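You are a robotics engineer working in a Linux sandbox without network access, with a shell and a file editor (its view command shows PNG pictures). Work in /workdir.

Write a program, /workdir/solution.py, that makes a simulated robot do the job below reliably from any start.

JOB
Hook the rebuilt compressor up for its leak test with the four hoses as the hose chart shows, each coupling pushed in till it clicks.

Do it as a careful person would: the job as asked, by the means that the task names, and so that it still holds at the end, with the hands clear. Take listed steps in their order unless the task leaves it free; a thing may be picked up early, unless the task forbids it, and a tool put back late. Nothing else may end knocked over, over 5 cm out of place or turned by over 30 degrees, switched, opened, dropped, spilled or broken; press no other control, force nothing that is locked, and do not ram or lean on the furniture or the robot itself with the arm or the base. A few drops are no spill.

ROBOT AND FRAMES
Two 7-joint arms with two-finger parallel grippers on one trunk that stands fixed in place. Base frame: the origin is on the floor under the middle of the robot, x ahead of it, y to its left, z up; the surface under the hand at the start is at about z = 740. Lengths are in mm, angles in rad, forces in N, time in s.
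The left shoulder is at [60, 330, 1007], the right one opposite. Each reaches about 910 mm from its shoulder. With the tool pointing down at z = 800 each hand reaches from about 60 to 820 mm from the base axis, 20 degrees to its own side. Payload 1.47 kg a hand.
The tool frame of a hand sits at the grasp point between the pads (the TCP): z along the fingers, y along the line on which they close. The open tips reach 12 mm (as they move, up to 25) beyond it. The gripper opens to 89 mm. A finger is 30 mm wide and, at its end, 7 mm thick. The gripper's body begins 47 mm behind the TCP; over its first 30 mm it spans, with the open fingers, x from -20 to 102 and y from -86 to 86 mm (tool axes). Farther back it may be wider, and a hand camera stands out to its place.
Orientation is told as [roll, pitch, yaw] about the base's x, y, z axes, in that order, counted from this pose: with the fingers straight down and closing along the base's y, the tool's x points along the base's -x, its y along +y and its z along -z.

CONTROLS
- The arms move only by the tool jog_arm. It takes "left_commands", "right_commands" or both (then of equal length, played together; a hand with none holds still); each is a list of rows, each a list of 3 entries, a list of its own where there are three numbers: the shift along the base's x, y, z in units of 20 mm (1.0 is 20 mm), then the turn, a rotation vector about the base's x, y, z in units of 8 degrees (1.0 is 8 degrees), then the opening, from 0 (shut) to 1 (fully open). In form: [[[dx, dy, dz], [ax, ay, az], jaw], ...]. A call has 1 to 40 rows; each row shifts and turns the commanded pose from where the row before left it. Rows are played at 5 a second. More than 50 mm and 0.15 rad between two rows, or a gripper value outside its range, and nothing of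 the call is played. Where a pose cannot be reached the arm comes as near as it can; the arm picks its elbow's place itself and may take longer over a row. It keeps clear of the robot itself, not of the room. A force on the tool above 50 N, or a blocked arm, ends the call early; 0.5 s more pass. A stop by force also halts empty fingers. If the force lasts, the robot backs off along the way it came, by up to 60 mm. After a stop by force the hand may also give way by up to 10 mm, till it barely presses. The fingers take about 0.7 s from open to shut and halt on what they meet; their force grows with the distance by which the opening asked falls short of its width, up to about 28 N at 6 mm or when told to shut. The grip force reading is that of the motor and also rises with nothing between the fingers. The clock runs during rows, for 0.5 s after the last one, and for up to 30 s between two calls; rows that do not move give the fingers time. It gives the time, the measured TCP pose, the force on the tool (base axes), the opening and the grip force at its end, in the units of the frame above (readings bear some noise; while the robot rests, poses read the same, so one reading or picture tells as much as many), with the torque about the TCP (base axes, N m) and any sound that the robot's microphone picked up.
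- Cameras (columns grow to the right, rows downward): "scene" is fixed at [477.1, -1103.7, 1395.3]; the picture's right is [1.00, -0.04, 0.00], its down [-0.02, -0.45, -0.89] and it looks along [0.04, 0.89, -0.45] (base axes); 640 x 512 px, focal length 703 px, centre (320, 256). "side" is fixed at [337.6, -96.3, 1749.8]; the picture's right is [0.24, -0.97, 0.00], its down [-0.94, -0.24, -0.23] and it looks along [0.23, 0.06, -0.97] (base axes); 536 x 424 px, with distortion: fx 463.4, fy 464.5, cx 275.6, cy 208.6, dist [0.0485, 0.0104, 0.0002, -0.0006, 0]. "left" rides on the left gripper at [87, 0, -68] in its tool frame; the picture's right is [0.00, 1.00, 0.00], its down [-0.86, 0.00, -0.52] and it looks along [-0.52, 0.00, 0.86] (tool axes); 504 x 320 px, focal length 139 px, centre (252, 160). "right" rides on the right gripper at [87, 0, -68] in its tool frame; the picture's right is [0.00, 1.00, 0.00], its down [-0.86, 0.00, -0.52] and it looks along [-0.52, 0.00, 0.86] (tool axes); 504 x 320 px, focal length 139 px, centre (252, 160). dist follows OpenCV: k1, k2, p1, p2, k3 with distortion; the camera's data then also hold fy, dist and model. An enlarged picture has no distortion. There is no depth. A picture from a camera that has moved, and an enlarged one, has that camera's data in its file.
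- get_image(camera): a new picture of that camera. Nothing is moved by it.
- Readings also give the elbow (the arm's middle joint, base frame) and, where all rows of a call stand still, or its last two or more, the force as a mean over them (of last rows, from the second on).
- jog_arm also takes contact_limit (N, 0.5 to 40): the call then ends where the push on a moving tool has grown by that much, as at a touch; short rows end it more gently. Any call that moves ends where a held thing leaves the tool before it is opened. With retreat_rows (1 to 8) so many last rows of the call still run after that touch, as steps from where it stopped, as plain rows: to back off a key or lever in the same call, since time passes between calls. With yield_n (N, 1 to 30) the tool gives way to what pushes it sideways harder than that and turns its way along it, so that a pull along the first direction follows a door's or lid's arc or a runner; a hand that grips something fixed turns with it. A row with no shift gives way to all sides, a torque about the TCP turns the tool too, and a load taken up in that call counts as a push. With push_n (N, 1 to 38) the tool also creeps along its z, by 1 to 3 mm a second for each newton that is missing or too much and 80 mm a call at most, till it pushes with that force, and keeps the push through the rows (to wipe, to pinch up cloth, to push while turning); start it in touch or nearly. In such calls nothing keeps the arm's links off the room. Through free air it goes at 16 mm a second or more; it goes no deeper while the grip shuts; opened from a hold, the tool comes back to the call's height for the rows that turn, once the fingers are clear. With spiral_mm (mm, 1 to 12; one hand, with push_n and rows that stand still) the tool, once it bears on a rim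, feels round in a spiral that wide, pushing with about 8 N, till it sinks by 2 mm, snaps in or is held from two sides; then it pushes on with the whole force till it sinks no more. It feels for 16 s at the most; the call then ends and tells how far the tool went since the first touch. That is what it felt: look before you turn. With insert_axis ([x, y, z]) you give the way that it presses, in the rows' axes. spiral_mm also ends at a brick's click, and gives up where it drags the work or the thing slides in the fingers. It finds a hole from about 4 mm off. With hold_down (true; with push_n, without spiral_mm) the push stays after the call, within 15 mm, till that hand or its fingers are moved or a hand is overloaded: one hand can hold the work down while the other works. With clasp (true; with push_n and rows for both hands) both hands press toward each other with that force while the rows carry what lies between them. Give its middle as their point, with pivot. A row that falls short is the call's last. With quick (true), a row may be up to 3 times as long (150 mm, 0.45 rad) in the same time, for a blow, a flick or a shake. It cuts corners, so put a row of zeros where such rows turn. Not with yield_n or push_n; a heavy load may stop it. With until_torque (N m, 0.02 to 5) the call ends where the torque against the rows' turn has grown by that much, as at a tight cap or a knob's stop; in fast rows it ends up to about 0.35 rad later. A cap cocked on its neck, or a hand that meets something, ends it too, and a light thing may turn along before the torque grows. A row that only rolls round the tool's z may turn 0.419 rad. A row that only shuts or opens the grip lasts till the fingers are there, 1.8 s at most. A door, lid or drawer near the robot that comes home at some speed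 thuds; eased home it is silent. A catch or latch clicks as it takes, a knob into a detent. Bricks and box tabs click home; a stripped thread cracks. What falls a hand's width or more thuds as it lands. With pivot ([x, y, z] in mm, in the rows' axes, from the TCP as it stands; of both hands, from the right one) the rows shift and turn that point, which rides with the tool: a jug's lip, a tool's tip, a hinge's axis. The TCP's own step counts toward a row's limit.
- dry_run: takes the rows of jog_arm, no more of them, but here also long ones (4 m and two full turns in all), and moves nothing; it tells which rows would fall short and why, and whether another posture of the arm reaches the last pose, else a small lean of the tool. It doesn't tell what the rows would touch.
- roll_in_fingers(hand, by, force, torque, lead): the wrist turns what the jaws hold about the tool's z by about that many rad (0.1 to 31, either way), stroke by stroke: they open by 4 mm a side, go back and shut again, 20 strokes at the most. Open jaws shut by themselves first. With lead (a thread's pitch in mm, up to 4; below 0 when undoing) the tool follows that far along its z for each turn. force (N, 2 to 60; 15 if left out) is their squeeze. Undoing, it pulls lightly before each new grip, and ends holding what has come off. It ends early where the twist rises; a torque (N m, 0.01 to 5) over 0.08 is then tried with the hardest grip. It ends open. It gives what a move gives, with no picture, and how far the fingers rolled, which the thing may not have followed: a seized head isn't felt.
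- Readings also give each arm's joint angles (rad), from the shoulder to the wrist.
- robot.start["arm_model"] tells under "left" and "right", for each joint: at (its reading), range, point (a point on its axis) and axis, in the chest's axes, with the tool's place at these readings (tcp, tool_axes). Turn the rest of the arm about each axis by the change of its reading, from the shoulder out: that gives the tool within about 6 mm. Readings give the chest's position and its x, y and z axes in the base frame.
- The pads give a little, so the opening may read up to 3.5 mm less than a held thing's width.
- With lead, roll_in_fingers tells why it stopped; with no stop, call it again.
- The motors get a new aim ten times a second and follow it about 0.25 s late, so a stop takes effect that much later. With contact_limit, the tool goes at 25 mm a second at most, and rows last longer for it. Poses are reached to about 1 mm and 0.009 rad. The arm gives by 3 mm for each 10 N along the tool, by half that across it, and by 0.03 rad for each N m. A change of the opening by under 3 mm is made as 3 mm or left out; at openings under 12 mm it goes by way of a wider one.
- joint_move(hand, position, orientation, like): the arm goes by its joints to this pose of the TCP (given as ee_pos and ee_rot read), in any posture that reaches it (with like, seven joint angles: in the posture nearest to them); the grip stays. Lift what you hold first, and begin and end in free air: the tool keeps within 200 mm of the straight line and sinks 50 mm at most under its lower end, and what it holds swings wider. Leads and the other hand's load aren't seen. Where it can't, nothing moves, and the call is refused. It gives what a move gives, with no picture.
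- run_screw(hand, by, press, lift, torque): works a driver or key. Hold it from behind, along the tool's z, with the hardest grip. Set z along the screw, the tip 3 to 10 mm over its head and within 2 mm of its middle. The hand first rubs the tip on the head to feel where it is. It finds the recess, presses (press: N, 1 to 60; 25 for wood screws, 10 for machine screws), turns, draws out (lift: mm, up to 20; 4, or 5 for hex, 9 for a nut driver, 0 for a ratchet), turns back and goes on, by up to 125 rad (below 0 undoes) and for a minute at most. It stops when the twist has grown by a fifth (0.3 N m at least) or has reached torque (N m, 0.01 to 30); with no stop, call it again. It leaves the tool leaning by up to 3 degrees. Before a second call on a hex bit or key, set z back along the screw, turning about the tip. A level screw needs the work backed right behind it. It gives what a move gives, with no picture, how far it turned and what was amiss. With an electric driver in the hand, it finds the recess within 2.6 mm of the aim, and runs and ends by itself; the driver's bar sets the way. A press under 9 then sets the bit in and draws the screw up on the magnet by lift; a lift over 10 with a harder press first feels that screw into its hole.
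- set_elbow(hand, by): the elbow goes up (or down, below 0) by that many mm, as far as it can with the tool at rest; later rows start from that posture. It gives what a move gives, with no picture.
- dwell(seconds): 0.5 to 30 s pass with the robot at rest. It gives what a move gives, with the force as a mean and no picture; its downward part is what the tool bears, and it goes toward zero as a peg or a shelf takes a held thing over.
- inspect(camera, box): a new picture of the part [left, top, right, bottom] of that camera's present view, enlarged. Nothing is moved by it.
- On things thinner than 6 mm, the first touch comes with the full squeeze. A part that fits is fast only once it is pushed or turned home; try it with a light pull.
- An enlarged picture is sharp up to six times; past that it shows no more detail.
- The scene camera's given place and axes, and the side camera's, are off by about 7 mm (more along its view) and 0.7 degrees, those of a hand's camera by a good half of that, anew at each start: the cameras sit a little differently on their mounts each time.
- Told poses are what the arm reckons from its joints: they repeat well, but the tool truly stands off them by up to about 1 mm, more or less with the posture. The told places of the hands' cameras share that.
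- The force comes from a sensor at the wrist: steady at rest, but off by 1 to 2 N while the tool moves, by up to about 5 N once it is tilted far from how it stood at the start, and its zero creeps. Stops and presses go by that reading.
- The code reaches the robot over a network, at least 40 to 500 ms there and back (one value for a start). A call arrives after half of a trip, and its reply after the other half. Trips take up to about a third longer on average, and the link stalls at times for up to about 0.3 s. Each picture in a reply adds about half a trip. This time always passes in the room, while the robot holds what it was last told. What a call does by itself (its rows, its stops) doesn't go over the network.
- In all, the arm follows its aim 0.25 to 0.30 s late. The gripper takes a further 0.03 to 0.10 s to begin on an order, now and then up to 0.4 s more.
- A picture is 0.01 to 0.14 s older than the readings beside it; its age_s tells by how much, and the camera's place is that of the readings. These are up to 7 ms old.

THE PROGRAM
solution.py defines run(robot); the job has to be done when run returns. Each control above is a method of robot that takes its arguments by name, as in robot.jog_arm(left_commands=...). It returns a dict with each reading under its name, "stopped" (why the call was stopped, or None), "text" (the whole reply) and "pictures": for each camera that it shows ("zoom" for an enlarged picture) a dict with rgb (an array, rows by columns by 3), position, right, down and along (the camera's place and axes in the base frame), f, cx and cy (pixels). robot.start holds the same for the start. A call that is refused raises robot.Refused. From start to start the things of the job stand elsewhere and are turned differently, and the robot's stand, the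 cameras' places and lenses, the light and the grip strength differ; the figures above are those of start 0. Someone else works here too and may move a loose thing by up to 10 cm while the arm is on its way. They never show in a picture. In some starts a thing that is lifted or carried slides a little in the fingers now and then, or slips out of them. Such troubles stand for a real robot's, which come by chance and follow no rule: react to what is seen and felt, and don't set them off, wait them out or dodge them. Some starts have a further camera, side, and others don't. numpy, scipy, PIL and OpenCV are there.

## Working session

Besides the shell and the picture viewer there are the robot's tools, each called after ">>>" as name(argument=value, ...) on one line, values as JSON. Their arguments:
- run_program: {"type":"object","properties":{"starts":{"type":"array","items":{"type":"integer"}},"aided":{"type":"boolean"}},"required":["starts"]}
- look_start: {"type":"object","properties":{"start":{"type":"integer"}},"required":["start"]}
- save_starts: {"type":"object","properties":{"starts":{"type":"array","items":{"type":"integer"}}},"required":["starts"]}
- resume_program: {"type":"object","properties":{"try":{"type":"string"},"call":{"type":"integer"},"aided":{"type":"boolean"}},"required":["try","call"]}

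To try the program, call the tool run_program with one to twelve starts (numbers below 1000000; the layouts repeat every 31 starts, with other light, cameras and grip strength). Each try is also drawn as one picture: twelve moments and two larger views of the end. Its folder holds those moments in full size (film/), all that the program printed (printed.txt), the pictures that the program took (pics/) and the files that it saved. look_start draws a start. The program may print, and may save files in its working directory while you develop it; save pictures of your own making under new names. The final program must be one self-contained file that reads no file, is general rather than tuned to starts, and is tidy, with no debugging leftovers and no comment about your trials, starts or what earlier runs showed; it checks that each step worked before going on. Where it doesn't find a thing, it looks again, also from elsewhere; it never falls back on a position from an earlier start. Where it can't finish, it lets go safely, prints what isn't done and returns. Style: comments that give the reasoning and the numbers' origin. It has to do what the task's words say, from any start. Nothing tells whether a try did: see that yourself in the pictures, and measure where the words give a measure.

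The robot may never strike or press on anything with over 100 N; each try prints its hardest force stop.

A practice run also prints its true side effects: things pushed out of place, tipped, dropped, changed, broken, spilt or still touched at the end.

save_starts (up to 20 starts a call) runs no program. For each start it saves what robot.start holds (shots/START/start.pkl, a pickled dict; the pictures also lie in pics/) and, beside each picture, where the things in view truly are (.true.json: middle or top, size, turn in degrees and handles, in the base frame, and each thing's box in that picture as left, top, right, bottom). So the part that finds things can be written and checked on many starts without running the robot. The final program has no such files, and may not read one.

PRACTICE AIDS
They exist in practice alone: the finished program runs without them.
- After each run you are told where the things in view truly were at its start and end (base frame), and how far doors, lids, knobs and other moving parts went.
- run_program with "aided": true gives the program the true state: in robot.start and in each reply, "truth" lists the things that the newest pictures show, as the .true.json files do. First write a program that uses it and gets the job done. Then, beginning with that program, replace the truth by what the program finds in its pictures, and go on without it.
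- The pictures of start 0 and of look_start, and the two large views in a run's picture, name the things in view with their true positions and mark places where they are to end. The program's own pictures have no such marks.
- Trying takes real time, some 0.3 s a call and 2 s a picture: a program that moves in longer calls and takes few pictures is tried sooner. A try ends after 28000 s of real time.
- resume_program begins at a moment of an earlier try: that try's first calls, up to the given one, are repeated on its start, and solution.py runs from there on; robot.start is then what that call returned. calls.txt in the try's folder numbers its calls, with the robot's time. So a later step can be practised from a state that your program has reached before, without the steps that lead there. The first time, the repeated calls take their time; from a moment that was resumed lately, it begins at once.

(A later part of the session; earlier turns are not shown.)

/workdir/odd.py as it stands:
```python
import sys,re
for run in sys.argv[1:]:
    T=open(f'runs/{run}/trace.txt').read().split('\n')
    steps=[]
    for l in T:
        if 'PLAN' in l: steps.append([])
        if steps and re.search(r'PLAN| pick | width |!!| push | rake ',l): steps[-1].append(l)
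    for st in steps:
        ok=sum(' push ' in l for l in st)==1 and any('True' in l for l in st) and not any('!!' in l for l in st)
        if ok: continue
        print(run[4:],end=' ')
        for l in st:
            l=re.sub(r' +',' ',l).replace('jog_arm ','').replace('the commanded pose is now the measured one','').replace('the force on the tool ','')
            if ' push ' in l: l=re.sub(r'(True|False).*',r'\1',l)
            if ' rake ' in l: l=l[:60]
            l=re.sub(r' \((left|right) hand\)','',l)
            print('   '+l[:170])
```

>>> run_program(starts=[0,1,3,6,15,16,17,18,19,20,27,29], aided=true)

```text
start 0: the program ran to its end; ended at 1664 s after 834 calls; force stops 0; side effects: none; picture: runs/017_start0/film.png
truly, at the start (base frame, mm): green hose middle [541.0, 84.0, 745.0]; green coupling middle [549.0, -128.0, 748.0], turned 16.0 degrees; green coupling middle [534.0, 297.0, 748.0], turned -164.0 degrees; yellow hose middle [446.0, -28.0, 745.0]; yellow coupling middle [431.0, -295.0, 748.0], turned 13.0 degrees; yellow coupling middle [461.0, 240.0, 748.0], turned -162.0 degrees; blue hose middle [584.0, 45.0, 745.0]; blue coupling middle [605.0, 292.0, 748.0], turned -167.0 degrees; blue coupling middle [564.0, -202.0, 748.0], turned 9.0 degrees; red hose middle [496.0, -68.0, 745.0]; red coupling middle [508.0, 189.0, 748.0], turned -165.0 degrees; red coupling middle [484.0, -325.0, 748.0], turned 12.0 degrees; sight glass middle [525.0, 425.0, 758.0], turned -90.0 degrees; high-side valve middle [585.0, 425.0, 766.0], turned -90.0 degrees; high-side gauge middle [660.0, 425.0, 792.0], turned -90.0 degrees; high-side handwheel middle [490.0, 535.0, 748.0], turned 90.0 degrees
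truly, at the end (base frame, mm): green hose middle [674.0, 107.0, 922.0]; green coupling middle [675.0, 75.0, 804.0], turned 92.0 degrees; green coupling middle [675.0, 171.0, 823.0], turned -178.0 degrees; yellow hose middle [654.0, 202.0, 850.0]; yellow coupling middle [675.0, 26.0, 804.0], turned -174.0 degrees; yellow coupling middle [532.0, 390.0, 752.0], turned -146.0 degrees; blue hose middle [698.0, -138.0, 962.0]; blue coupling middle [674.0, -25.0, 804.0], turned 180.0 degrees; blue coupling middle [676.0, -276.0, 902.0], turned -179.0 degrees; red hose middle [698.0, -178.0, 954.0]; red coupling middle [675.0, -74.0, 804.0], turned -136.0 degrees; red coupling middle [675.0, -324.0, 902.0], turned -179.0 degrees; sight glass middle [525.0, 425.0, 758.0], turned -90.0 degrees; high-side valve middle [585.0, 425.0, 766.0], turned -90.0 degrees; high-side gauge middle [660.0, 425.0, 792.0], turned -90.0 degrees; high-side handwheel middle [490.0, 535.0, 748.0], turned 90.0 degrees
[833] Not done: yellow hose at INLET steps 18 odd 1

start 1: the program ran to its end; ended at 1008 s after 426 calls; force stops 0; side effects: none; picture: runs/017_start1/film.png
truly, at the start (base frame, mm): green hose middle [561.0, 25.0, 745.0]; green coupling middle [575.0, -187.0, 748.0], turned 28.0 degrees; green coupling middle [546.0, 237.0, 748.0], turned -155.0 degrees; yellow hose middle [453.0, 77.0, 745.0]; yellow coupling middle [400.0, -183.0, 748.0], turned -4.0 degrees; yellow coupling middle [462.0, 343.0, 748.0], turned -153.0 degrees; blue hose middle [589.0, -82.0, 745.0]; blue coupling middle [585.0, 165.0, 748.0], turned -162.0 degrees; blue coupling middle [593.0, -330.0, 748.0], turned 13.0 degrees; red hose middle [485.0, -94.0, 745.0];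 red coupling middle [506.0, 163.0, 748.0], turned -172.0 degrees; red coupling middle [464.0, -350.0, 748.0], turned 5.0 degrees; sight glass middle [525.0, 425.0, 758.0], turned -90.0 degrees; high-side valve middle [585.0, 425.0, 766.0], turned -90.0 degrees; high-side gauge middle [660.0, 425.0, 792.0], turned -90.0 degrees; high-side handwheel middle [490.0, 535.0, 748.0], turned 90.0 degrees
truly, at the end (base frame, mm): green hose middle [674.0, 113.0, 924.0]; green coupling middle [675.0, 75.0, 804.0], turned 84.0 degrees; green coupling middle [675.0, 170.0, 823.0], turned -179.0 degrees; yellow hose middle [683.0, 148.0, 956.0]; yellow coupling middle [675.0, 25.0, 804.0], turned -180.0 degrees; yellow coupling middle [675.0, 285.0, 856.0], turned -78.0 degrees; blue hose middle [687.0, -139.0, 965.0]; blue coupling middle [675.0, -25.0, 804.0], turned -179.0 degrees; blue coupling middle [675.0, -276.0, 902.0], turned 95.0 degrees; red hose middle [682.0, -186.0, 971.0]; red coupling middle [675.0, -75.0, 804.0], turned -179.0 degrees; red coupling middle [676.0, -324.0, 902.0], turned 81.0 degrees; sight glass middle [525.0, 425.0, 758.0], turned -90.0 degrees; high-side valve middle [585.0, 425.0, 766.0], turned -90.0 degrees; high-side handwheel middle [490.0, 535.0, 748.0], turned 90.0 degrees; high-side gauge middle [660.0, 425.0, 792.0], turned -90.0 degrees
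[426] All eight couplings have clicked in. steps 8 odd 0

start 3: the program ran to its end; ended at 1080 s after 427 calls; force stops 0; side effects: none; picture: runs/017_start3/film.png
truly, at the start (base frame, mm): green hose middle [510.0, 240.0, 749.0]; green coupling middle [368.0, 86.0, 748.0], turned 132.0 degrees; green coupling middle [612.0, 424.0, 748.0], turned 157.0 degrees; yellow hose middle [520.0, 156.0, 745.0]; yellow coupling middle [561.0, -107.0, 748.0], turned 15.0 degrees; yellow coupling middle [458.0, 416.0, 748.0], turned -138.0 degrees; blue hose middle [586.0, 23.0, 745.0]; blue coupling middle [605.0, 270.0, 748.0], turned -161.0 degrees; blue coupling middle [567.0, -223.0, 748.0], turned 14.0 degrees; red hose middle [490.0, 183.0, 748.0]; red coupling middle [553.0, 430.0, 748.0], turned -22.0 degrees; red coupling middle [481.0, -72.0, 748.0], turned 3.0 degrees
truly, at the end (base frame, mm): green hose middle [677.0, 218.0, 924.0]; green coupling middle [675.0, 175.0, 804.0], turned 134.0 degrees; green coupling middle [674.0, 271.0, 823.0], turned -84.0 degrees; yellow hose middle [684.0, 249.0, 956.0]; yellow coupling middle [675.0, 125.0, 804.0], turned 179.0 degrees; yellow coupling middle [675.0, 385.0, 856.0], turned -54.0 degrees; blue hose middle [682.0, -38.0, 965.0]; blue coupling middle [675.0, 75.0, 804.0], turned -180.0 degrees; blue coupling middle [675.0, -176.0, 902.0], turned 91.0 degrees; red hose middle [687.0, -88.0, 971.0]; red coupling middle [675.0, 25.0, 804.0], turned 136.0 degrees; red coupling middle [675.0, -224.0, 902.0], turned 130.0 degrees; sight glass middle [525.0, 525.0, 758.0], turned -90.0 degrees; high-side valve middle [585.0, 525.0, 766.0], turned -90.0 degrees; high-side gauge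 middle [660.0, 525.0, 792.0], turned -90.0 degrees; suction cap middle [505.0, -580.0, 748.0], turned 90.0 degrees
[427] All eight couplings have clicked in. steps 8 odd 0

start 6: the program ran to its end; ended at 1046 s after 486 calls; force stops 0; side effects: none; picture: runs/017_start6/film.png
truly, at the start (base frame, mm): green hose middle [565.0, 115.0, 745.0]; green coupling middle [542.0, -96.0, 748.0], turned 13.0 degrees; green coupling middle [600.0, 324.0, 748.0], turned -166.0 degrees; yellow hose middle [484.0, 44.0, 747.0]; yellow coupling middle [484.0, -223.0, 748.0], turned -88.0 degrees; yellow coupling middle [503.0, 311.0, 748.0], turned -164.0 degrees; blue hose middle [620.0, 43.0, 764.0]; blue coupling middle [694.0, 258.0, 841.0], turned -91.0 degrees; blue coupling middle [578.0, -197.0, 748.0], turned -7.0 degrees; red hose middle [476.0, -97.0, 745.0]; red coupling middle [544.0, 151.0, 748.0], turned -173.0 degrees; red coupling middle [428.0, -350.0, 748.0], turned 21.0 degrees
truly, at the end (base frame, mm): green hose middle [680.0, 116.0, 924.0]; green coupling middle [675.0, 75.0, 804.0], turned 179.0 degrees; green coupling middle [675.0, 170.0, 823.0], turned -137.0 degrees; yellow hose middle [684.0, 148.0, 956.0]; yellow coupling middle [675.0, 25.0, 804.0], turned 180.0 degrees; yellow coupling middle [675.0, 285.0, 856.0], turned -78.0 degrees; blue hose middle [676.0, -134.0, 966.0]; blue coupling middle [674.0, -25.0, 804.0], turned -169.0 degrees; blue coupling middle [675.0, -275.0, 902.0], turned 180.0 degrees; red hose middle [687.0, -187.0, 971.0]; red coupling middle [675.0, -75.0, 804.0], turned -180.0 degrees; red coupling middle [676.0, -324.0, 902.0], turned 81.0 degrees; sight glass middle [525.0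, 425.0, 758.0], turned -90.0 degrees; high-side valve middle [585.0, 425.0, 766.0], turned -90.0 degrees; high-side handwheel middle [490.0, 535.0, 748.0], turned 90.0 degrees; high-side gauge middle [660.0, 425.0, 792.0], turned -90.0 degrees
[486] All eight couplings have clicked in. steps 10 odd 2

start 15: the program ran to its end; ended at 1566 s after 768 calls; force stops 0; side effects: none; picture: runs/017_start15/film.png
truly, at the start (base frame, mm): green hose middle [566.0, 95.0, 745.0]; green coupling middle [569.0, -118.0, 748.0], turned 14.0 degrees; green coupling middle [563.0, 307.0, 748.0], turned -165.0 degrees; yellow hose middle [439.0, 95.0, 745.0]; yellow coupling middle [463.0, -171.0, 748.0], turned 21.0 degrees; yellow coupling middle [416.0, 362.0, 748.0], turned -153.0 degrees; blue hose middle [598.0, -40.0, 745.0]; blue coupling middle [589.0, 207.0, 748.0], turned -160.0 degrees; blue coupling middle [607.0, -288.0, 748.0], turned 15.0 degrees; red hose middle [527.0, -98.0, 745.0]; red coupling middle [511.0, 159.0, 748.0], turned -159.0 degrees; red coupling middle [542.0, -355.0, 748.0], turned 18.0 degrees; sight glass middle [525.0, 425.0, 758.0], turned -90.0 degrees; high-side valve middle [585.0, 425.0, 766.0], turned -90.0 degrees; high-side gauge middle [660.0, 425.0, 792.0], turned -90.0 degrees
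truly, at the end (base frame, mm): green hose middle [677.0, 114.0, 924.0]; green coupling middle [675.0, 75.0, 804.0], turned 138.0 degrees; green coupling middle [675.0, 171.0, 823.0], turned -179.0 degrees; yellow hose middle [684.0, 150.0, 956.0]; yellow coupling middle [675.0, 25.0, 804.0], turned 180.0 degrees; yellow coupling middle [675.0, 285.0, 856.0], turned -43.0 degrees; blue hose middle [682.0, -137.0, 965.0]; blue coupling middle [675.0, -25.0, 804.0], turned -178.0 degrees; blue coupling middle [675.0, -276.0, 902.0], turned 96.0 degrees; red hose middle [684.0, -185.0, 972.0]; red coupling middle [675.0, -75.0, 804.0], turned 179.0 degrees; red coupling middle [675.0, -324.0, 902.0], turned 180.0 degrees; sight glass middle [525.0, 425.0, 758.0], turned -90.0 degrees; high-side valve middle [585.0, 425.0, 766.0], turned -90.0 degrees; high-side handwheel middle [490.0, 535.0, 748.0], turned 90.0 degrees; high-side gauge middle [660.0, 425.0, 792.0], turned -90.0 degrees
[768] All eight couplings have clicked in. steps 12 odd 9

start 16: the program ran to its end; ended at 973 s after 452 calls; force stops 0; side effects: none; picture: runs/017_start16/film.png
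truly, at the start (base frame, mm): green hose middle [537.0, 105.0, 745.0]; green coupling middle [527.0, -108.0, 748.0], turned 11.0 degrees; green coupling middle [547.0, 317.0, 748.0], turned -167.0 degrees; yellow hose middle [463.0, 159.0, 745.0]; yellow coupling middle [427.0, -106.0, 748.0], turned 8.0 degrees; yellow coupling middle [499.0, 424.0, 748.0], turned -166.0 degrees; blue hose middle [586.0, -5.0, 748.0]; blue coupling middle [614.0, 240.0, 749.0], turned -6.0 degrees; blue coupling middle [569.0, -252.0, 748.0], turned -5.0 degrees; red hose middle [603.0, 168.0, 745.0]; red coupling middle [589.0, 425.0, 748.0], turned -157.0 degrees; red coupling middle [632.0, -88.0, 748.0], turned 36.0 degrees; sight glass middle [525.0, 525.0, 758.0], turned -90.0 degrees
truly, at the end (base frame, mm): green hose middle [676.0, 212.0, 924.0]; green coupling middle [675.0, 175.0, 804.0], turned 135.0 degrees; green coupling middle [675.0, 270.0, 823.0], turned -180.0 degrees; yellow hose middle [682.0, 248.0, 956.0]; yellow coupling middle [675.0, 125.0, 804.0], turned 180.0 degrees; yellow coupling middle [675.0, 385.0, 856.0], turned -80.0 degrees; blue hose middle [684.0, -39.0, 965.0]; blue coupling middle [675.0, 75.0, 804.0], turned 135.0 degrees; blue coupling middle [675.0, -176.0, 902.0], turned 141.0 degrees; red hose middle [687.0, -88.0, 971.0]; red coupling middle [675.0, 25.0, 804.0], turned -180.0 degrees; red coupling middle [675.0, -224.0, 902.0], turned 93.0 degrees; sight glass middle [525.0, 525.0, 758.0], turned -90.0 degrees; high-side valve middle [585.0, 525.0, 766.0], turned -90.0 degrees; high-side gauge middle [660.0, 525.0, 792.0], turned -90.0 degrees; suction cap middle [505.0, -580.0, 748.0], turned 90.0 degrees
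[452] All eight couplings have clicked in. steps 9 odd 2

start 17: the program ran to its end; ended at 1772 s after 750 calls; force stops 0; side effects: none; picture: runs/017_start17/film.png
truly, at the start (base frame, mm): green hose middle [620.0, 53.0, 745.0]; green coupling middle [609.0, -159.0, 748.0], turned 9.0 degrees; green coupling middle [613.0, 265.0, 748.0], turned -153.0 degrees; yellow hose middle [449.0, 130.0, 745.0]; yellow coupling middle [445.0, -137.0, 748.0], turned 15.0 degrees; yellow coupling middle [454.0, 398.0, 748.0], turned -159.0 degrees; blue hose middle [594.0, -85.0, 745.0]; blue coupling middle [603.0, 162.0, 748.0], turned -164.0 degrees; blue coupling middle [586.0, -332.0, 748.0], turned 12.0 degrees; red hose middle [533.0, -66.0, 745.0]; red coupling middle [540.0, 191.0, 748.0], turned -164.0 degrees; red coupling middle [526.0, -324.0, 748.0], turned 13.0 degrees; sight glass middle [525.0, 425.0, 758.0], turned -90.0 degrees; high-side valve middle [585.0, 425.0, 766.0], turned -90.0 degrees; high-side gauge middle [660.0, 425.0, 792.0], turned -90.0 degrees; high-side handwheel middle [490.0, 535.0, 748.0], turned 90.0 degrees
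truly, at the end (base frame, mm): green hose middle [676.0, 113.0, 924.0]; green coupling middle [674.0, 75.0, 804.0], turned 135.0 degrees; green coupling middle [675.0, 170.0, 823.0], turned 180.0 degrees; yellow hose middle [673.0, 143.0, 958.0]; yellow coupling middle [675.0, 25.0, 807.0], turned 92.0 degrees; yellow coupling middle [675.0, 285.0, 856.0], turned -179.0 degrees; blue hose middle [673.0, -133.0, 966.0]; blue coupling middle [674.0, -25.0, 804.0], turned -134.0 degrees; blue coupling middle [675.0, -275.0, 902.0], turned -178.0 degrees; red hose middle [684.0, -188.0, 971.0]; red coupling middle [675.0, -75.0, 804.0], turned -180.0 degrees; red coupling middle [675.0, -324.0, 902.0], turned 87.0 degrees; sight glass middle [525.0, 425.0, 758.0], turned -90.0 degrees; high-side valve middle [585.0, 425.0, 766.0], turned -90.0 degrees; high-side handwheel middle [490.0, 535.0, 748.0], turned 90.0 degrees; high-side gauge middle [660.0, 425.0, 792.0], turned -90.0 degrees
[750] Not done: yellow hose at VAC steps 14 odd 12

start 18: the program ran to its end; ended at 1369 s after 686 calls; force stops 0; side effects: lk green hose is still touched; picture: runs/017_start18/film.png
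truly, at the start (base frame, mm): green hose middle [544.0, 119.0, 745.0]; green coupling middle [548.0, -94.0, 748.0], turned 28.0 degrees; green coupling middle [549.0, 331.0, 748.0], turned -162.0 degrees; yellow hose middle [465.0, 31.0, 745.0]; yellow coupling middle [454.0, -236.0, 748.0], turned 13.0 degrees; yellow coupling middle [477.0, 299.0, 748.0], turned -160.0 degrees; blue hose middle [593.0, -117.0, 745.0]; blue coupling middle [584.0, 131.0, 748.0], turned -160.0 degrees; blue coupling middle [601.0, -364.0, 748.0], turned 16.0 degrees; red hose middle [520.0, -26.0, 745.0]; red coupling middle [510.0, 231.0, 748.0], turned -148.0 degrees; red coupling middle [530.0, -284.0, 748.0], turned 27.0 degrees
truly, at the end (base frame, mm): green hose middle [639.0, 74.0, 902.0]; green coupling middle [674.0, 74.0, 804.0], turned 124.0 degrees; green coupling middle [675.0, 169.0, 823.0], turned -170.0 degrees; yellow hose middle [692.0, 153.0, 958.0]; yellow coupling middle [676.0, 25.0, 808.0], turned 173.0 degrees; yellow coupling middle [675.0, 285.0, 856.0], turned -87.0 degrees; blue hose middle [687.0, -138.0, 965.0]; blue coupling middle [675.0, -25.0, 804.0], turned -179.0 degrees; blue coupling middle [675.0, -276.0, 902.0], turned 95.0 degrees; red hose middle [681.0, -186.0, 971.0]; red coupling middle [675.0, -75.0, 804.0], turned -179.0 degrees; red coupling middle [675.0, -324.0, 902.0], turned 87.0 degrees; sight glass middle [525.0, 425.0, 758.0], turned -90.0 degrees; high-side valve middle [585.0, 425.0, 766.0], turned -90.0 degrees; high-side handwheel middle [490.0, 535.0, 748.0], turned 90.0 degrees; high-side gauge middle [660.0, 425.0, 792.0], turned -90.0 degrees
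[686] Not done: yellow hose at VAC steps 11 odd 22

start 19: the program ran to its end; ended at 1029 s after 485 calls; force stops 0; side effects: none; picture: runs/017_start19/film.png
truly, at the start (base frame, mm): green hose middle [548.0, 87.0, 745.0]; green coupling middle [548.0, -125.0, 748.0], turned 14.0 degrees; green coupling middle [547.0, 300.0, 748.0], turned -165.0 degrees; yellow hose middle [422.0, 55.0, 745.0]; yellow coupling middle [421.0, -211.0, 748.0], turned 15.0 degrees; yellow coupling middle [395.0, 321.0, 748.0], turned -147.0 degrees; blue hose middle [589.0, -49.0, 745.0]; blue coupling middle [612.0, 197.0, 748.0], turned -167.0 degrees; blue coupling middle [567.0, -296.0, 748.0], turned 9.0 degrees; red hose middle [495.0, -64.0, 745.0]; red coupling middle [519.0, 192.0, 748.0], turned -161.0 degrees; red coupling middle [467.0, -320.0, 748.0], turned 14.0 degrees; sight glass middle [525.0, 425.0, 758.0], turned -90.0 degrees; high-side valve middle [585.0, 425.0, 766.0], turned -90.0 degrees; high-side gauge middle [660.0, 425.0, 792.0], turned -90.0 degrees
truly, at the end (base frame, mm): green hose middle [677.0, 112.0, 924.0]; green coupling middle [675.0, 75.0, 804.0], turned 120.0 degrees; green coupling middle [675.0, 170.0, 823.0], turned -179.0 degrees; yellow hose middle [684.0, 150.0, 956.0]; yellow coupling middle [675.0, 25.0, 804.0], turned 180.0 degrees; yellow coupling middle [675.0, 285.0, 856.0], turned -48.0 degrees; blue hose middle [684.0, -139.0, 965.0]; blue coupling middle [675.0, -25.0, 804.0], turned -180.0 degrees; blue coupling middle [675.0, -276.0, 902.0], turned 84.0 degrees; red hose middle [688.0, -188.0, 970.0]; red coupling middle [675.0, -75.0, 804.0], turned -179.0 degrees; red coupling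 middle [675.0, -324.0, 902.0], turned 53.0 degrees; sight glass middle [525.0, 425.0, 758.0], turned -90.0 degrees; high-side valve middle [585.0, 425.0, 766.0], turned -90.0 degrees; high-side gauge middle [660.0, 425.0, 792.0], turned -90.0 degrees; high-side handwheel middle [490.0, 535.0, 748.0], turned 90.0 degrees
[485] All eight couplings have clicked in. steps 10 odd 2

start 20: the program ran to its end; ended at 1050 s after 470 calls; force stops 0; side effects: none; picture: runs/017_start20/film.png
truly, at the start (base frame, mm): green hose middle [620.0, 79.0, 749.0]; green coupling middle [650.0, -131.0, 748.0], turned 4.0 degrees; green coupling middle [567.0, 283.0, 748.0], turned 22.0 degrees; yellow hose middle [432.0, 50.0, 745.0]; yellow coupling middle [430.0, -217.0, 748.0], turned 32.0 degrees; yellow coupling middle [435.0, 318.0, 748.0], turned -145.0 degrees; blue hose middle [547.0, 2.0, 745.0]; blue coupling middle [453.0, 227.0, 748.0], turned -120.0 degrees; blue coupling middle [579.0, -239.0, 748.0], turned 13.0 degrees; red hose middle [601.0, 69.0, 748.0]; red coupling middle [627.0, 323.0, 748.0], turned 180.0 degrees; red coupling middle [523.0, -174.0, 748.0], turned 157.0 degrees; sight glass middle [525.0, 475.0, 758.0], turned -90.0 degrees; high-side valve middle [585.0, 475.0, 766.0], turned -90.0 degrees; high-side gauge middle [660.0, 475.0, 792.0], turned -90.0 degrees
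truly, at the end (base frame, mm): green hose middle [675.0, 167.0, 925.0]; green coupling middle [675.0, 125.0, 804.0], turned -93.0 degrees; green coupling middle [675.0, 221.0, 823.0], turned 45.0 degrees; yellow hose middle [683.0, 199.0, 956.0]; yellow coupling middle [675.0, 75.0, 804.0], turned 179.0 degrees; yellow coupling middle [675.0, 335.0, 856.0], turned -54.0 degrees; blue hose middle [685.0, -89.0, 965.0]; blue coupling middle [675.0, 25.0, 805.0], turned 179.0 degrees; blue coupling middle [675.0, -226.0, 902.0], turned 130.0 degrees; red hose middle [694.0, -142.0, 839.0]; red coupling middle [675.0, -25.0, 804.0], turned 180.0 degrees; red coupling middle [629.0, -323.0, 748.0], turned -16.0 degrees; sight glass middle [525.0, 475.0, 758.0], turned -90.0 degrees; high-side valve middle [585.0, 475.0, 766.0], turned -90.0 degrees; high-side gauge middle [660.0, 475.0, 792.0], turned -90.0 degrees; high-side handwheel middle [490.0, 585.0, 748.0], turned 90.0 degrees
[470] Not done: red hose at D steps 9 odd 2

start 27: the program ran to its end; ended at 1224 s after 479 calls; force stops 0; side effects: none; picture: runs/017_start27/film.png
truly, at the start (base frame, mm): green hose middle [619.0, 98.0, 764.0]; green coupling middle [666.0, -107.0, 772.0], turned 3.0 degrees; green coupling middle [576.0, 306.0, 748.0], turned 13.0 degrees; yellow hose middle [499.0, 95.0, 745.0]; yellow coupling middle [547.0, -168.0, 748.0], turned 33.0 degrees; yellow coupling middle [451.0, 358.0, 748.0], turned -137.0 degrees; blue hose middle [619.0, -1.0, 745.0]; blue coupling middle [609.0, 246.0, 748.0], turned -154.0 degrees; blue coupling middle [626.0, -249.0, 748.0], turned 26.0 degrees; red hose middle [457.0, 24.0, 745.0]; red coupling middle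 [448.0, 281.0, 748.0], turned -152.0 degrees; red coupling middle [465.0, -234.0, 748.0], turned 21.0 degrees; sight glass middle [525.0, 475.0, 758.0], turned -90.0 degrees
truly, at the end (base frame, mm): green hose middle [678.0, 166.0, 925.0]; green coupling middle [675.0, 124.0, 804.0], turned -80.0 degrees; green coupling middle [675.0, 220.0, 823.0], turned 149.0 degrees; yellow hose middle [682.0, 198.0, 956.0]; yellow coupling middle [675.0, 75.0, 804.0], turned 180.0 degrees; yellow coupling middle [675.0, 335.0, 856.0], turned -75.0 degrees; blue hose middle [682.0, -88.0, 965.0]; blue coupling middle [675.0, 25.0, 804.0], turned -180.0 degrees; blue coupling middle [675.0, -226.0, 902.0], turned 100.0 degrees; red hose middle [686.0, -137.0, 971.0]; red coupling middle [675.0, -25.0, 804.0], turned -179.0 degrees; red coupling middle [675.0, -274.0, 902.0], turned 80.0 degrees; sight glass middle [525.0, 475.0, 758.0], turned -90.0 degrees; high-side valve middle [585.0, 475.0, 766.0], turned -90.0 degrees; high-side gauge middle [660.0, 475.0, 792.0], turned -90.0 degrees; high-side handwheel middle [490.0, 585.0, 748.0], turned 90.0 degrees
[479] All eight couplings have clicked in. steps 9 odd 0

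start 29: the program ran to its end; ended at 951 s after 438 calls; force stops 0; side effects: none; picture: runs/017_start29/film.png
truly, at the start (base frame, mm): green hose middle [655.0, -282.0, 845.0]; green coupling middle [766.0, -446.0, 842.0], turned -65.0 degrees; green coupling middle [535.0, -135.0, 761.0], turned 126.0 degrees; yellow hose middle [431.0, 49.0, 745.0]; yellow coupling middle [379.0, -213.0, 748.0], turned 4.0 degrees; yellow coupling middle [485.0, 311.0, 748.0], turned -169.0 degrees; blue hose middle [555.0, -50.0, 749.0]; blue coupling middle [580.0, 191.0, 748.0], turned -177.0 degrees; blue coupling middle [458.0, -273.0, 748.0], turned 147.0 degrees; red hose middle [531.0, -163.0, 745.0]; red coupling middle [517.0, 93.0, 748.0], turned -169.0 degrees; red coupling middle [562.0, -418.0, 748.0], turned 25.0 degrees
truly, at the end (base frame, mm): green hose middle [677.0, 64.0, 924.0]; green coupling middle [675.0, 25.0, 804.0], turned 83.0 degrees; green coupling middle [675.0, 121.0, 823.0], turned -140.0 degrees; yellow hose middle [683.0, 99.0, 956.0]; yellow coupling middle [675.0, -25.0, 804.0], turned -180.0 degrees; yellow coupling middle [675.0, 235.0, 856.0], turned -82.0 degrees; blue hose middle [685.0, -185.0, 964.0]; blue coupling middle [675.0, -75.0, 804.0], turned 1.0 degrees; blue coupling middle [675.0, -326.0, 902.0], turned -123.0 degrees; red hose middle [684.0, -237.0, 971.0]; red coupling middle [675.0, -125.0, 804.0], turned -179.0 degrees; red coupling middle [675.0, -374.0, 902.0], turned 95.0 degrees; sight glass middle [525.0, 375.0, 758.0], turned -90.0 degrees; high-side handwheel middle [490.0, 485.0, 748.0], turned 90.0 degrees; high-side valve middle [585.0, 375.0, 766.0], turned -90.0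 degrees; high-side gauge middle [660.0, 375.0, 792.0], turned -90.0 degrees
[438] All eight couplings have clicked in. steps 8 odd 0
```

```bash
cd /workdir && python3 odd.py 017_start15 017_start17 017_start18 | cut -c1-190 | head -150
```

```text
start15    [67] PLAN left green N2 Grip 76
   [74] pick left [ 0. -0.01 -1. ] 0.26 28.0 [ 1.32 -0.69 0.4 ] [-0.02 1. 0.02] [0.07 0.07] ERR [ 0.46 0.01 -0.43] tilt 90/90
   [76] width 16.3 [-0.5 0.2 4.4] [-0.04 -0.07 0.56] depth -0.4
   [89] push 23.3/-0 21.8/2 20.5/5 17.7/5 17.4/9 16.8/12 15.9/16 15.3/18 [-0.4 0.5 18.1] False
   [94] shoulder width 10.3 [2.2 0.4 5.3]
   [101] push 17.0/4 16.9/8 16.9/12 16.9/16 16.7/20 12.6/18 [ 0.6 0.5 18. ] True
start15    [122] PLAN right green GAS Grip 3
   [129] pick right [ 0.79 0.33 -0.52] 0.26 28.0 [-1.18 1.34 0.48] [-0.22 -0.64 -0.73] [0.05 0.08] ERR [ 0.51 1.12 -0.73] tilt 42/41
   [131] width 17.7 [ 0.2 -0.7 0.6] [-0.27 0.47 -0.2 ] depth 2.0
   [145] push 23.5/0 21.6/0 20.5/3 19.4/7 18.9/9 15.9/8 15.7/14 15.4/15 14.9/19 [-5.4 -2. 18.7] False
   [150] shoulder width 10.8 [-1.6 1.5 0.4]
   [165] !! ['stopped in row 3: the arm was blocked; ']
   [165] push 17.1/4 17.0/7 16.8/11 16.6/14 16.7/17 16.2/20 16.0/23 15.5/25 15.4/28 15.1/31 15.1/35 14.8/38 14.5/40 14.4/3 [-3.2 -2.2 2.8] False
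   [166] !! ['stopped in row 2: changed by as much as was asked; the commanded pose now l']
   [167] !! ['stopped in row 1: changed by as much as was asked; the commanded pose now l']
start15    [186] PLAN left red HIGH Grip 79
   [193] pick left [ 0. -0. -1.] 0.26 28.0 [ 0.73 -0.7 1.23] [-0.06 1. 0.01] [0.08 0.12] ERR [0.2 0.06 0.01] tilt 90/90
   [195] width 16.3 [-0.6 0.3 3.7] [ 0.04 -0.31 0.58] depth -0.3
   [208] push 23.7/-0 22.0/3 21.3/6 20.7/8 19.8/11 17.2/11 17.1/14 16.6/17 [-2.5 1.2 17.4] False
   [213] shoulder width 10.3 [2. 1.2 5.6]
   [223] push 17.1/4 17.1/8 17.0/10 16.9/14 16.8/17 16.4/21 16.0/24 15.7/26 11.5/25 [-0.1 0.7 25.4] True
start15    [245] PLAN right red D Grip 4
   [252] pick right [ 0.45 0.26 -0.85] 0.26 28.0 [0.74 1.24 1.52] [-0.29 -0.87 -0.41] [0.08 0.09] ERR [1.28 0.57 1.54] tilt 65/66
   [254] width 17.2 [-0.2 -0.4 0.4] [ 0.32 -0.15 0.31] depth 2.0
   [255] !! ['stopped in row 7: the held thing left the tool; ']
start15    [273] PLAN left blue LOW Grip 80
   [280] pick left [ 0. -0.01 -1. ] 0.26 28.0 [ 0.58 -0.9 1.52] [-0.04 1. 0.03] [0.09 0.11] ERR [ 0.67 -0.06 0.08] tilt 91/90
   [282] width 16.3 [1.5 0.3 3.6] [ 0.82 -0.02 0.59] depth -0.6
   [297] push 24.1/-0 22.1/2 21.4/5 20.6/7 17.8/8 17.6/10 17.2/14 16.3/17 15.9/20 [-3.3 1.1 19.8] False
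   [302] shoulder width 10.3 [2.5 0.6 5.4]
   [310] push 17.0/4 17.1/8 17.1/11 17.0/14 17.0/18 16.7/21 11.9/18 [ 1.9 0.4 18.3] True
start15    [331] PLAN right blue S Grip 5
   [338] pick right [ 0.41 0.47 -0.78] 0.26 28.0 [1.17 1.23 1.33] [-0.11 -0.81 -0.57] [0.06 0.18] ERR [1.39 0.49 1.8 ] tilt 55/55
   [340] width 16.3 [ 0.1 -0.7 0.3] [-0.46 0. 1.07] depth 2.0
   [355] push 25.1/2 23.5/4 22.7/8 19.5/8 19.3/11 18.9/15 18.5/18 [-2.7 -0.6 18.2] False
   [359] shoulder width 16.3 [1.5 1.1 0.5]
   [360] !! ['stopped in row 1: changed by as much as was asked; the commanded pose now l']
   [361] !! ['stopped in row 2: changed by as much as was asked; the commanded pose now l']
start15    [380] PLAN right yellow VAC Grip 93
   [387] pick right [-0. 0.02 -1. ] 0.26 28.0 [-0.34 1.98 1.89] [ 0.09 -1. -0.01] [0.1 0.1] ERR [-0.32 2.3 1.31] tilt 89/90
   [389] width 16.3 [-0.2 -0.9 0.9] [0.62 0.23 0.06] depth 0.1
   [403] push 23.8/-0 21.2/0 19.7/2 18.5/6 15.1/6 14.8/9 14.9/11 13.9/15 13.4/19 [-2.4 -2.5 18.7] False
   [408] shoulder width 10.3 [0.1 1.5 1.1]
   [416] push 17.1/3 17.1/7 17.0/10 17.0/14 16.9/18 16.5/21 11.3/19 [ 0.7 -0.2 19.1] True
start15    [437] PLAN left yellow INLET Grip 5
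   [444] pick left [ 0.2 -0.34 -0.92] 0.26 28.0 [ 0.56 -0.85 1.45] [-0.47 0.8 -0.38] [0.11 0.08] ERR [ 0.54 -0.83 0.3 ] tilt 67/68
   [446] width 16.8 [ 0.6 0.3 -0.1] [-0.15 0.83 -0.94] depth 2.0
   [458] push 23.7/-0 21.8/3 21.4/6 20.3/9 17.7/10 17.2/13 16.6/18 [-3.5 0.7 17.7] False
   [462] shoulder width 10.3 [3.1 1.5 5.9]
   [470] push 17.1/5 17.0/10 17.0/13 16.8/18 16.3/22 15.8/24 11.6/22 [ 0.2 0.3 22.5] True
   [493] !! ["stopped in row 3: the arm was blocked (arm near the robot's body); the commanded pose is now the m"]
start15    [520] PLAN left green GAS Grip 10
   [527] pick left [ 0.99 -0.16 -0.03] 0.26 28.0 [-0.93 -0.15 1.54] [ 0. 0.05 -1. ] [0.11 0.12] ERR [-0.7 0.02 -0.29] tilt 2/3
   [529] width 17.2 [2.3 0.4 4.5] [ 0.7 0.03 -0.57] depth 2.0
   [543] push 24.5/0 22.1/3 21.5/6 20.8/9 20.2/11 17.3/11 17.2/15 16.7/19 [-2.3 1. 18.8] False
   [548] shoulder width 10.8 [ 2.6 -0.9 5.2]
   [558] push 17.0/4 17.0/8 16.9/12 16.8/14 16.2/18 15.7/22 15.2/24 14.7/27 10.0/25 [ 0.3 0.8 25.3] True
start15    [597] PLAN right red D Rake 42
   [600] rake right Rake(pose=Pose(position=array([ 702.86, -44
start15    [619] PLAN right red D Grip 2
   [626] pick right [ 0.95 -0.08 -0.29] 0.26 28.0 [ 1.11 1.5 -0.73] [-0.3 -0.51 -0.8 ] [0.06 0.06] ERR [0.63 1.17 0.73] tilt 36/36
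   [628] width 17.2 [ 0.2 -0.3 0.8] [ 0.44 -0.84 0.11] depth 2.0
   [641] push 24.8/-0 22.2/1 21.3/5 20.3/7 17.5/9 17.0/12 16.5/14 15.9/18 [-3.4 -0.5 18.2] False
   [646] shoulder width 10.8 [-0.6 2.6 0.1]
   [655] push 17.1/4 17.0/7 16.9/11 16.8/14 16.6/18 16.3/21 15.6/24 9.7/21 [-1.8 -1.3 21.3] True
   [679] !! ["stopped in row 4: the arm was blocked (arm near the robot's body); the commanded pose is now the m"]
start15    [716] PLAN right blue S Grip 9
   [723] pick right [ 1. -0. -0.02] 0.26 28.0 [0.51 1.2 3.91] [-0.02 -0.03 -1. ] [0.05 0.16] ERR [-0.36 1.33 2.52] tilt 2/3
   [725] width 17.2 [-0.5 0.5 0.7] [ 0.76 -0.03 0.62] depth 2.0
   [737] push 24.8/-0 23.5/4 22.7/7 21.7/10 19.3/10 18.8/14 18.4/18 [-3. -1.7 17.5] False
   [741] shoulder width 10.8 [0. 1.9 3.1]
   [748] push 17.0/4 17.0/8 17.0/12 16.8/16 15.9/20 11.9/17 [ 0.8 -0.1 16.7] True
   [758] !! ["stopped in row 4: the arm was blocked (arm near the robot's body); the commanded pose is now the m"]
start17    [67] PLAN left red HIGH Grip 77
   [74] pick left [ 0. 0. -1.] 0.26 28.0 [-1.05 0.15 -0.16] [0.03 1. 0.01] [0.07 0.06] ERR [-0.87 -0.24 0.01] tilt 90/90
   [76] width 16.4 [-0.1 -0.5 -0.1] [ 0.19 0.11 -0.16] depth -0.2
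   [90] push 23.8/0 21.4/3 20.4/5 17.7/6 17.0/10 16.4/12 15.9/16 15.2/19 [-2.6 0.3 19. ] False
   [94] shoulder width 10.5 [-0.3 -1. 0. ]
   [100] push 17.0/4 17.0/9 17.0/12 17.0/16 12.8/15 [-0.4 -0.2 15.1] True
start17    [121] PLAN right red D Grip 4
   [128] pick right [ 0.48 0.25 -0.84] 0.26 28.0 [-0.6 -0.77 0.4 ] [-0.36 -0.82 -0.45] [0.05 0.05] ERR [ 0.63 -0.84 0.73] tilt 63/63
   [130] width 16.7 [0.1 0. 0.3] [ 0.27 -0. 0.77] depth 2.0
   [143] push 24.3/0 22.1/3 21.4/5 20.4/8 17.7/9 17.2/12 16.8/15 16.5/18 [-1.7 -0.2 17.8] False
   [148] shoulder width 10.8 [0.3 1.2 1.3]
   [154] push 17.0/5 17.0/9 17.2/12 17.2/16 12.6/16 [ 0. -0.3 15.7] True
start17    [174] PLAN right yellow VAC Grip 91
   [181] pick right [ 0. 0.02 -1. ] 0.26 28.0 [-0.32 -0.77 0.74] [-0.02 -1. -0.01] [0.07 0.12] ERR [ 0.05 -0.15 0.93] tilt 89/90
   [183] width 16.4 [-1.5 -1.2 0.4] [ 0.25 -0.3 0.09] depth 0.1
   [184] !! ['stopped in row 2: the held thing left the tool; ']
start17    [202] PLAN left yellow INLET Grip 102
   [209] pick left [-0. -0.02 -1. ] 0.26 28.0 [-1.24 0.56 -0.14] [ 0.01 1. -0.01] [0.09 0.08] ERR [-0.42 0.2 0.1 ] tilt 89/90
   [211] width 16.4 [ 0.3 -0.2 -0.1] [-0.22 0.6 -0.16] depth 0.0
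   [224] push 24.5/-0 22.2/2 21.1/5 20.0/8 19.5/12 17.0/13 16.6/16 16.1/20 [-1.9 1.4 20. ] False
   [229] shoulder width 10.5 [-0.5 -1.8 2.7]
   [239] push 17.0/4 17.1/9 16.7/11 16.6/15 16.2/20 14.8/23 12.7/23 11.7/26 7.7/24 [ 0.1 0.7 24.4] True
start17    [260] PLAN right yellow VAC Grip 4
   [267] pick right [ 0.57 0.32 -0.76] 0.26 28.0 [-0.38 -1.21 -0.15] [-0.4 -0.71 -0.58] [0.09 0.1 ] ERR [ 0.64 -0.78 -0.56] tilt 54/55
   [269] width 16.4 [0.7 0.9 0.5] [-0.03 0.24 0.31] depth 2.0
   [283] push 24.1/0 23.2/4 23.2/8 23.2/12 17.6/8 17.1/11 16.5/14 16.1/17 15.3/20 [-5.5 -2.9 19.6] False
start17    [305] PLAN right green GAS Rake 103
   [308] rake right Rake(pose=Pose(position=array([ 636.57, -16
start17    [327] PLAN left green N2 Rake 112
   [330] rake left Rake(pose=Pose(position=array([651.85, 216.6
start17    [349] PLAN left green N2 Grip 76
   [356] pick left [ 0. -0.03 -1. ] 0.26 28.0 [-0.98 0.02 0.24] [-0.07 1. 0. ] [0.06 0.09] ERR [-0.15 -0.27 0.03] tilt 90/90
   [358] width 16.4 [0.7 0. 0.2] [ 0.85 0.12 -0.02] depth -0.1
   [371] push 24.3/-0 22.3/3 21.1/6 20.6/9 17.7/10 17.0/14 16.6/17 [-0.3 0. 17.4] False
   [375] shoulder width 10.5 [ 0.3 -1.2 0.4]
   [383] push 17.0/5 17.0/9 16.9/14 16.7/17 16.2/21 15.9/23 11.5/22 [ 0.3 -0.9 21.9] True
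start17    [404] PLAN right green GAS Grip 12
   [411] pick right [ 0.75 0.41 -0.52] 0.26 28.0 [ 0.03 -0.62 -0.01] [-0.14 -0.67 -0.73] [0.05 0.05] ERR [ 0.75 -0.12 -0.11] tilt 43/43
   [413] width 17.1 [0.8 1.4 0.5] [-0.45 0.42 0.4 ] depth 2.0
   [431] push 23.7/0 22.3/2 20.5/4 20.1/7 19.3/9 16.6/11 16.3/12 16.0/16 15.2/20 [-3.2 -2.1 19.5] False
   [436] shoulder width 10.8 [0.4 3. 1.1]
   [445] push 17.0/4 17.0/7 17.1/11 17.1/14 17.1/17 16.8/21 16.1/24 11.1/21 [ 1.5 -0.1 21.3] True
start17    [467] PLAN right blue S Grip 115
   [474] pick right [-0. 0.01 -1. ] 0.26 28.0 [-0.2 -1.02 0.41] [ 0.02 -1. 0.01] [0.06 0.09] ERR [-0.03 -0.73 0.54] tilt 90/90
   [476] width 16.4 [-0.8 0. 1.1] [0.45 0.01 0.11] depth -0.3
   [489] push 24.2/0 21.9/1 21.1/5 20.4/8 19.7/10 17.1/12 16.6/15 16.1/18 [-1. -1.1 18. ] False
   [493] shoulder width 10.5 [0.2 4. 3.1]
   [501] push 17.0/4 17.3/9 16.8/13 16.5/17 16.0/21 15.7/23 11.5/23 [-0.5 -1.6 22.6] True
   [524] !! ["stopped in row 4: the arm was blocked (arm near the robot's body); the commanded pose is now the m"]
   [531] !! ["stopped in row 3: the arm was blocked (arm near the robot's body); the commanded pose is now the "]
   [534] !! ["stopped in row 1: the arm was blocked (arm near the robot's body); the commanded pose is now the "]
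start17    [535] PLAN right blue LOW Grip 11
   [542] pick right [ 0.95 -0.23 -0.24] 0.26 28.0 [-0.18 -0.37 0.75] [-0.09 0.43 -0.9 ] [0.12 0.24] ERR [-0.65 0.28 1.04] tilt 26/26
   [544] width 17.1 [-0.1 1.1 1.4] [-0.12 -0.39 -0.05] depth 2.0
   [545] !! ['stopped in row 4: the held thing left the tool; ']
   [566] !! ["stopped in row 4: the arm was blocked (arm near the robot's body); the commanded pose is now the m"]
   [573] !! ["stopped in row 3: the arm was blocked (arm near the robot's body); the commanded pose is now the "]
start17    [577] PLAN left blue LOW Grip 39
   [584] pick left [ 0.76 -0.46 -0.46] 0.26 28.0 [-1.54 -0.43 0.78] [-0.11 0.57 -0.81] [0.15 0.22] ERR [-1.24 0.12 0.68] tilt 35/34
   [585] !! ['stopped in row 10: changed by as much as was asked; the commanded pose now l']
   [585] width 27.9 [-1.8 -0.4 0.6] [-5.46 2.38 4.7 ] depth 2.0
   [606] !! ["stopped in row 3: the arm was blocked (arm near the robot's body); the commanded pose is now the m"]
   [613] !! ["stopped in row 5: the arm was blocked (arm near the robot's body); the commanded pose is now the "]
start17    [631] PLAN right blue LOW Rake 48
   [634] rake right Rake(pose=Pose(position=array([665.51, -10.
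start17    [653] PLAN right blue LOW Grip 2
   [660] pick right [ 0.94 0.15 -0.32] 0.26 28.0 [-0.4 -0.12 0.75] [-0.35 0.52 -0.78] [0.05 0.06] ERR [0.28 0.12 0.29] tilt 38/38
   [662] width 16.4 [0.4 1.6 1. ] [ 0.54 -0.24 0.71] depth 2.0
   [675] push 24.1/0 22.3/6 21.6/7 20.7/9 19.9/11 17.4/11 17.0/16 16.8/19 [-3.6 -1.9 19.3] False
   [680] shoulder width 10.5 [1.5 3.5 3.9]
   [690] push 16.9/3 17.0/7 16.9/12 16.9/15 16.5/18 16.0/21 15.7/24 15.0/26 10.0/23 [ 3.7 1.3 23.3] True
   [714] !! ["stopped in row 4: the arm was blocked (arm near the robot's body); the commanded pose is now the m"]
   [721] !! ["stopped in row 3: the arm was blocked (arm near the robot's body); the commanded pose is now the "]
start18    [67] PLAN left blue LOW Grip 78
   [74] pick left [-0. 0.01 -1. ] 0.26 28.0 [ 0.79 -0.11 2.19] [-0.04 1. 0.03] [0.06 0.07] ERR [ 0.39 -0.45 -1.3 ] tilt 91/90
   [76] width 16.4 [-1.7 -0.2 4.8] [ 0.35 -0.39 1.88] depth -0.6
   [90] push 24.3/2 22.7/5 22.0/5 19.5/9 18.9/11 16.7/13 16.5/16 16.1/19 [-1.3 0.7 19.1] False
```

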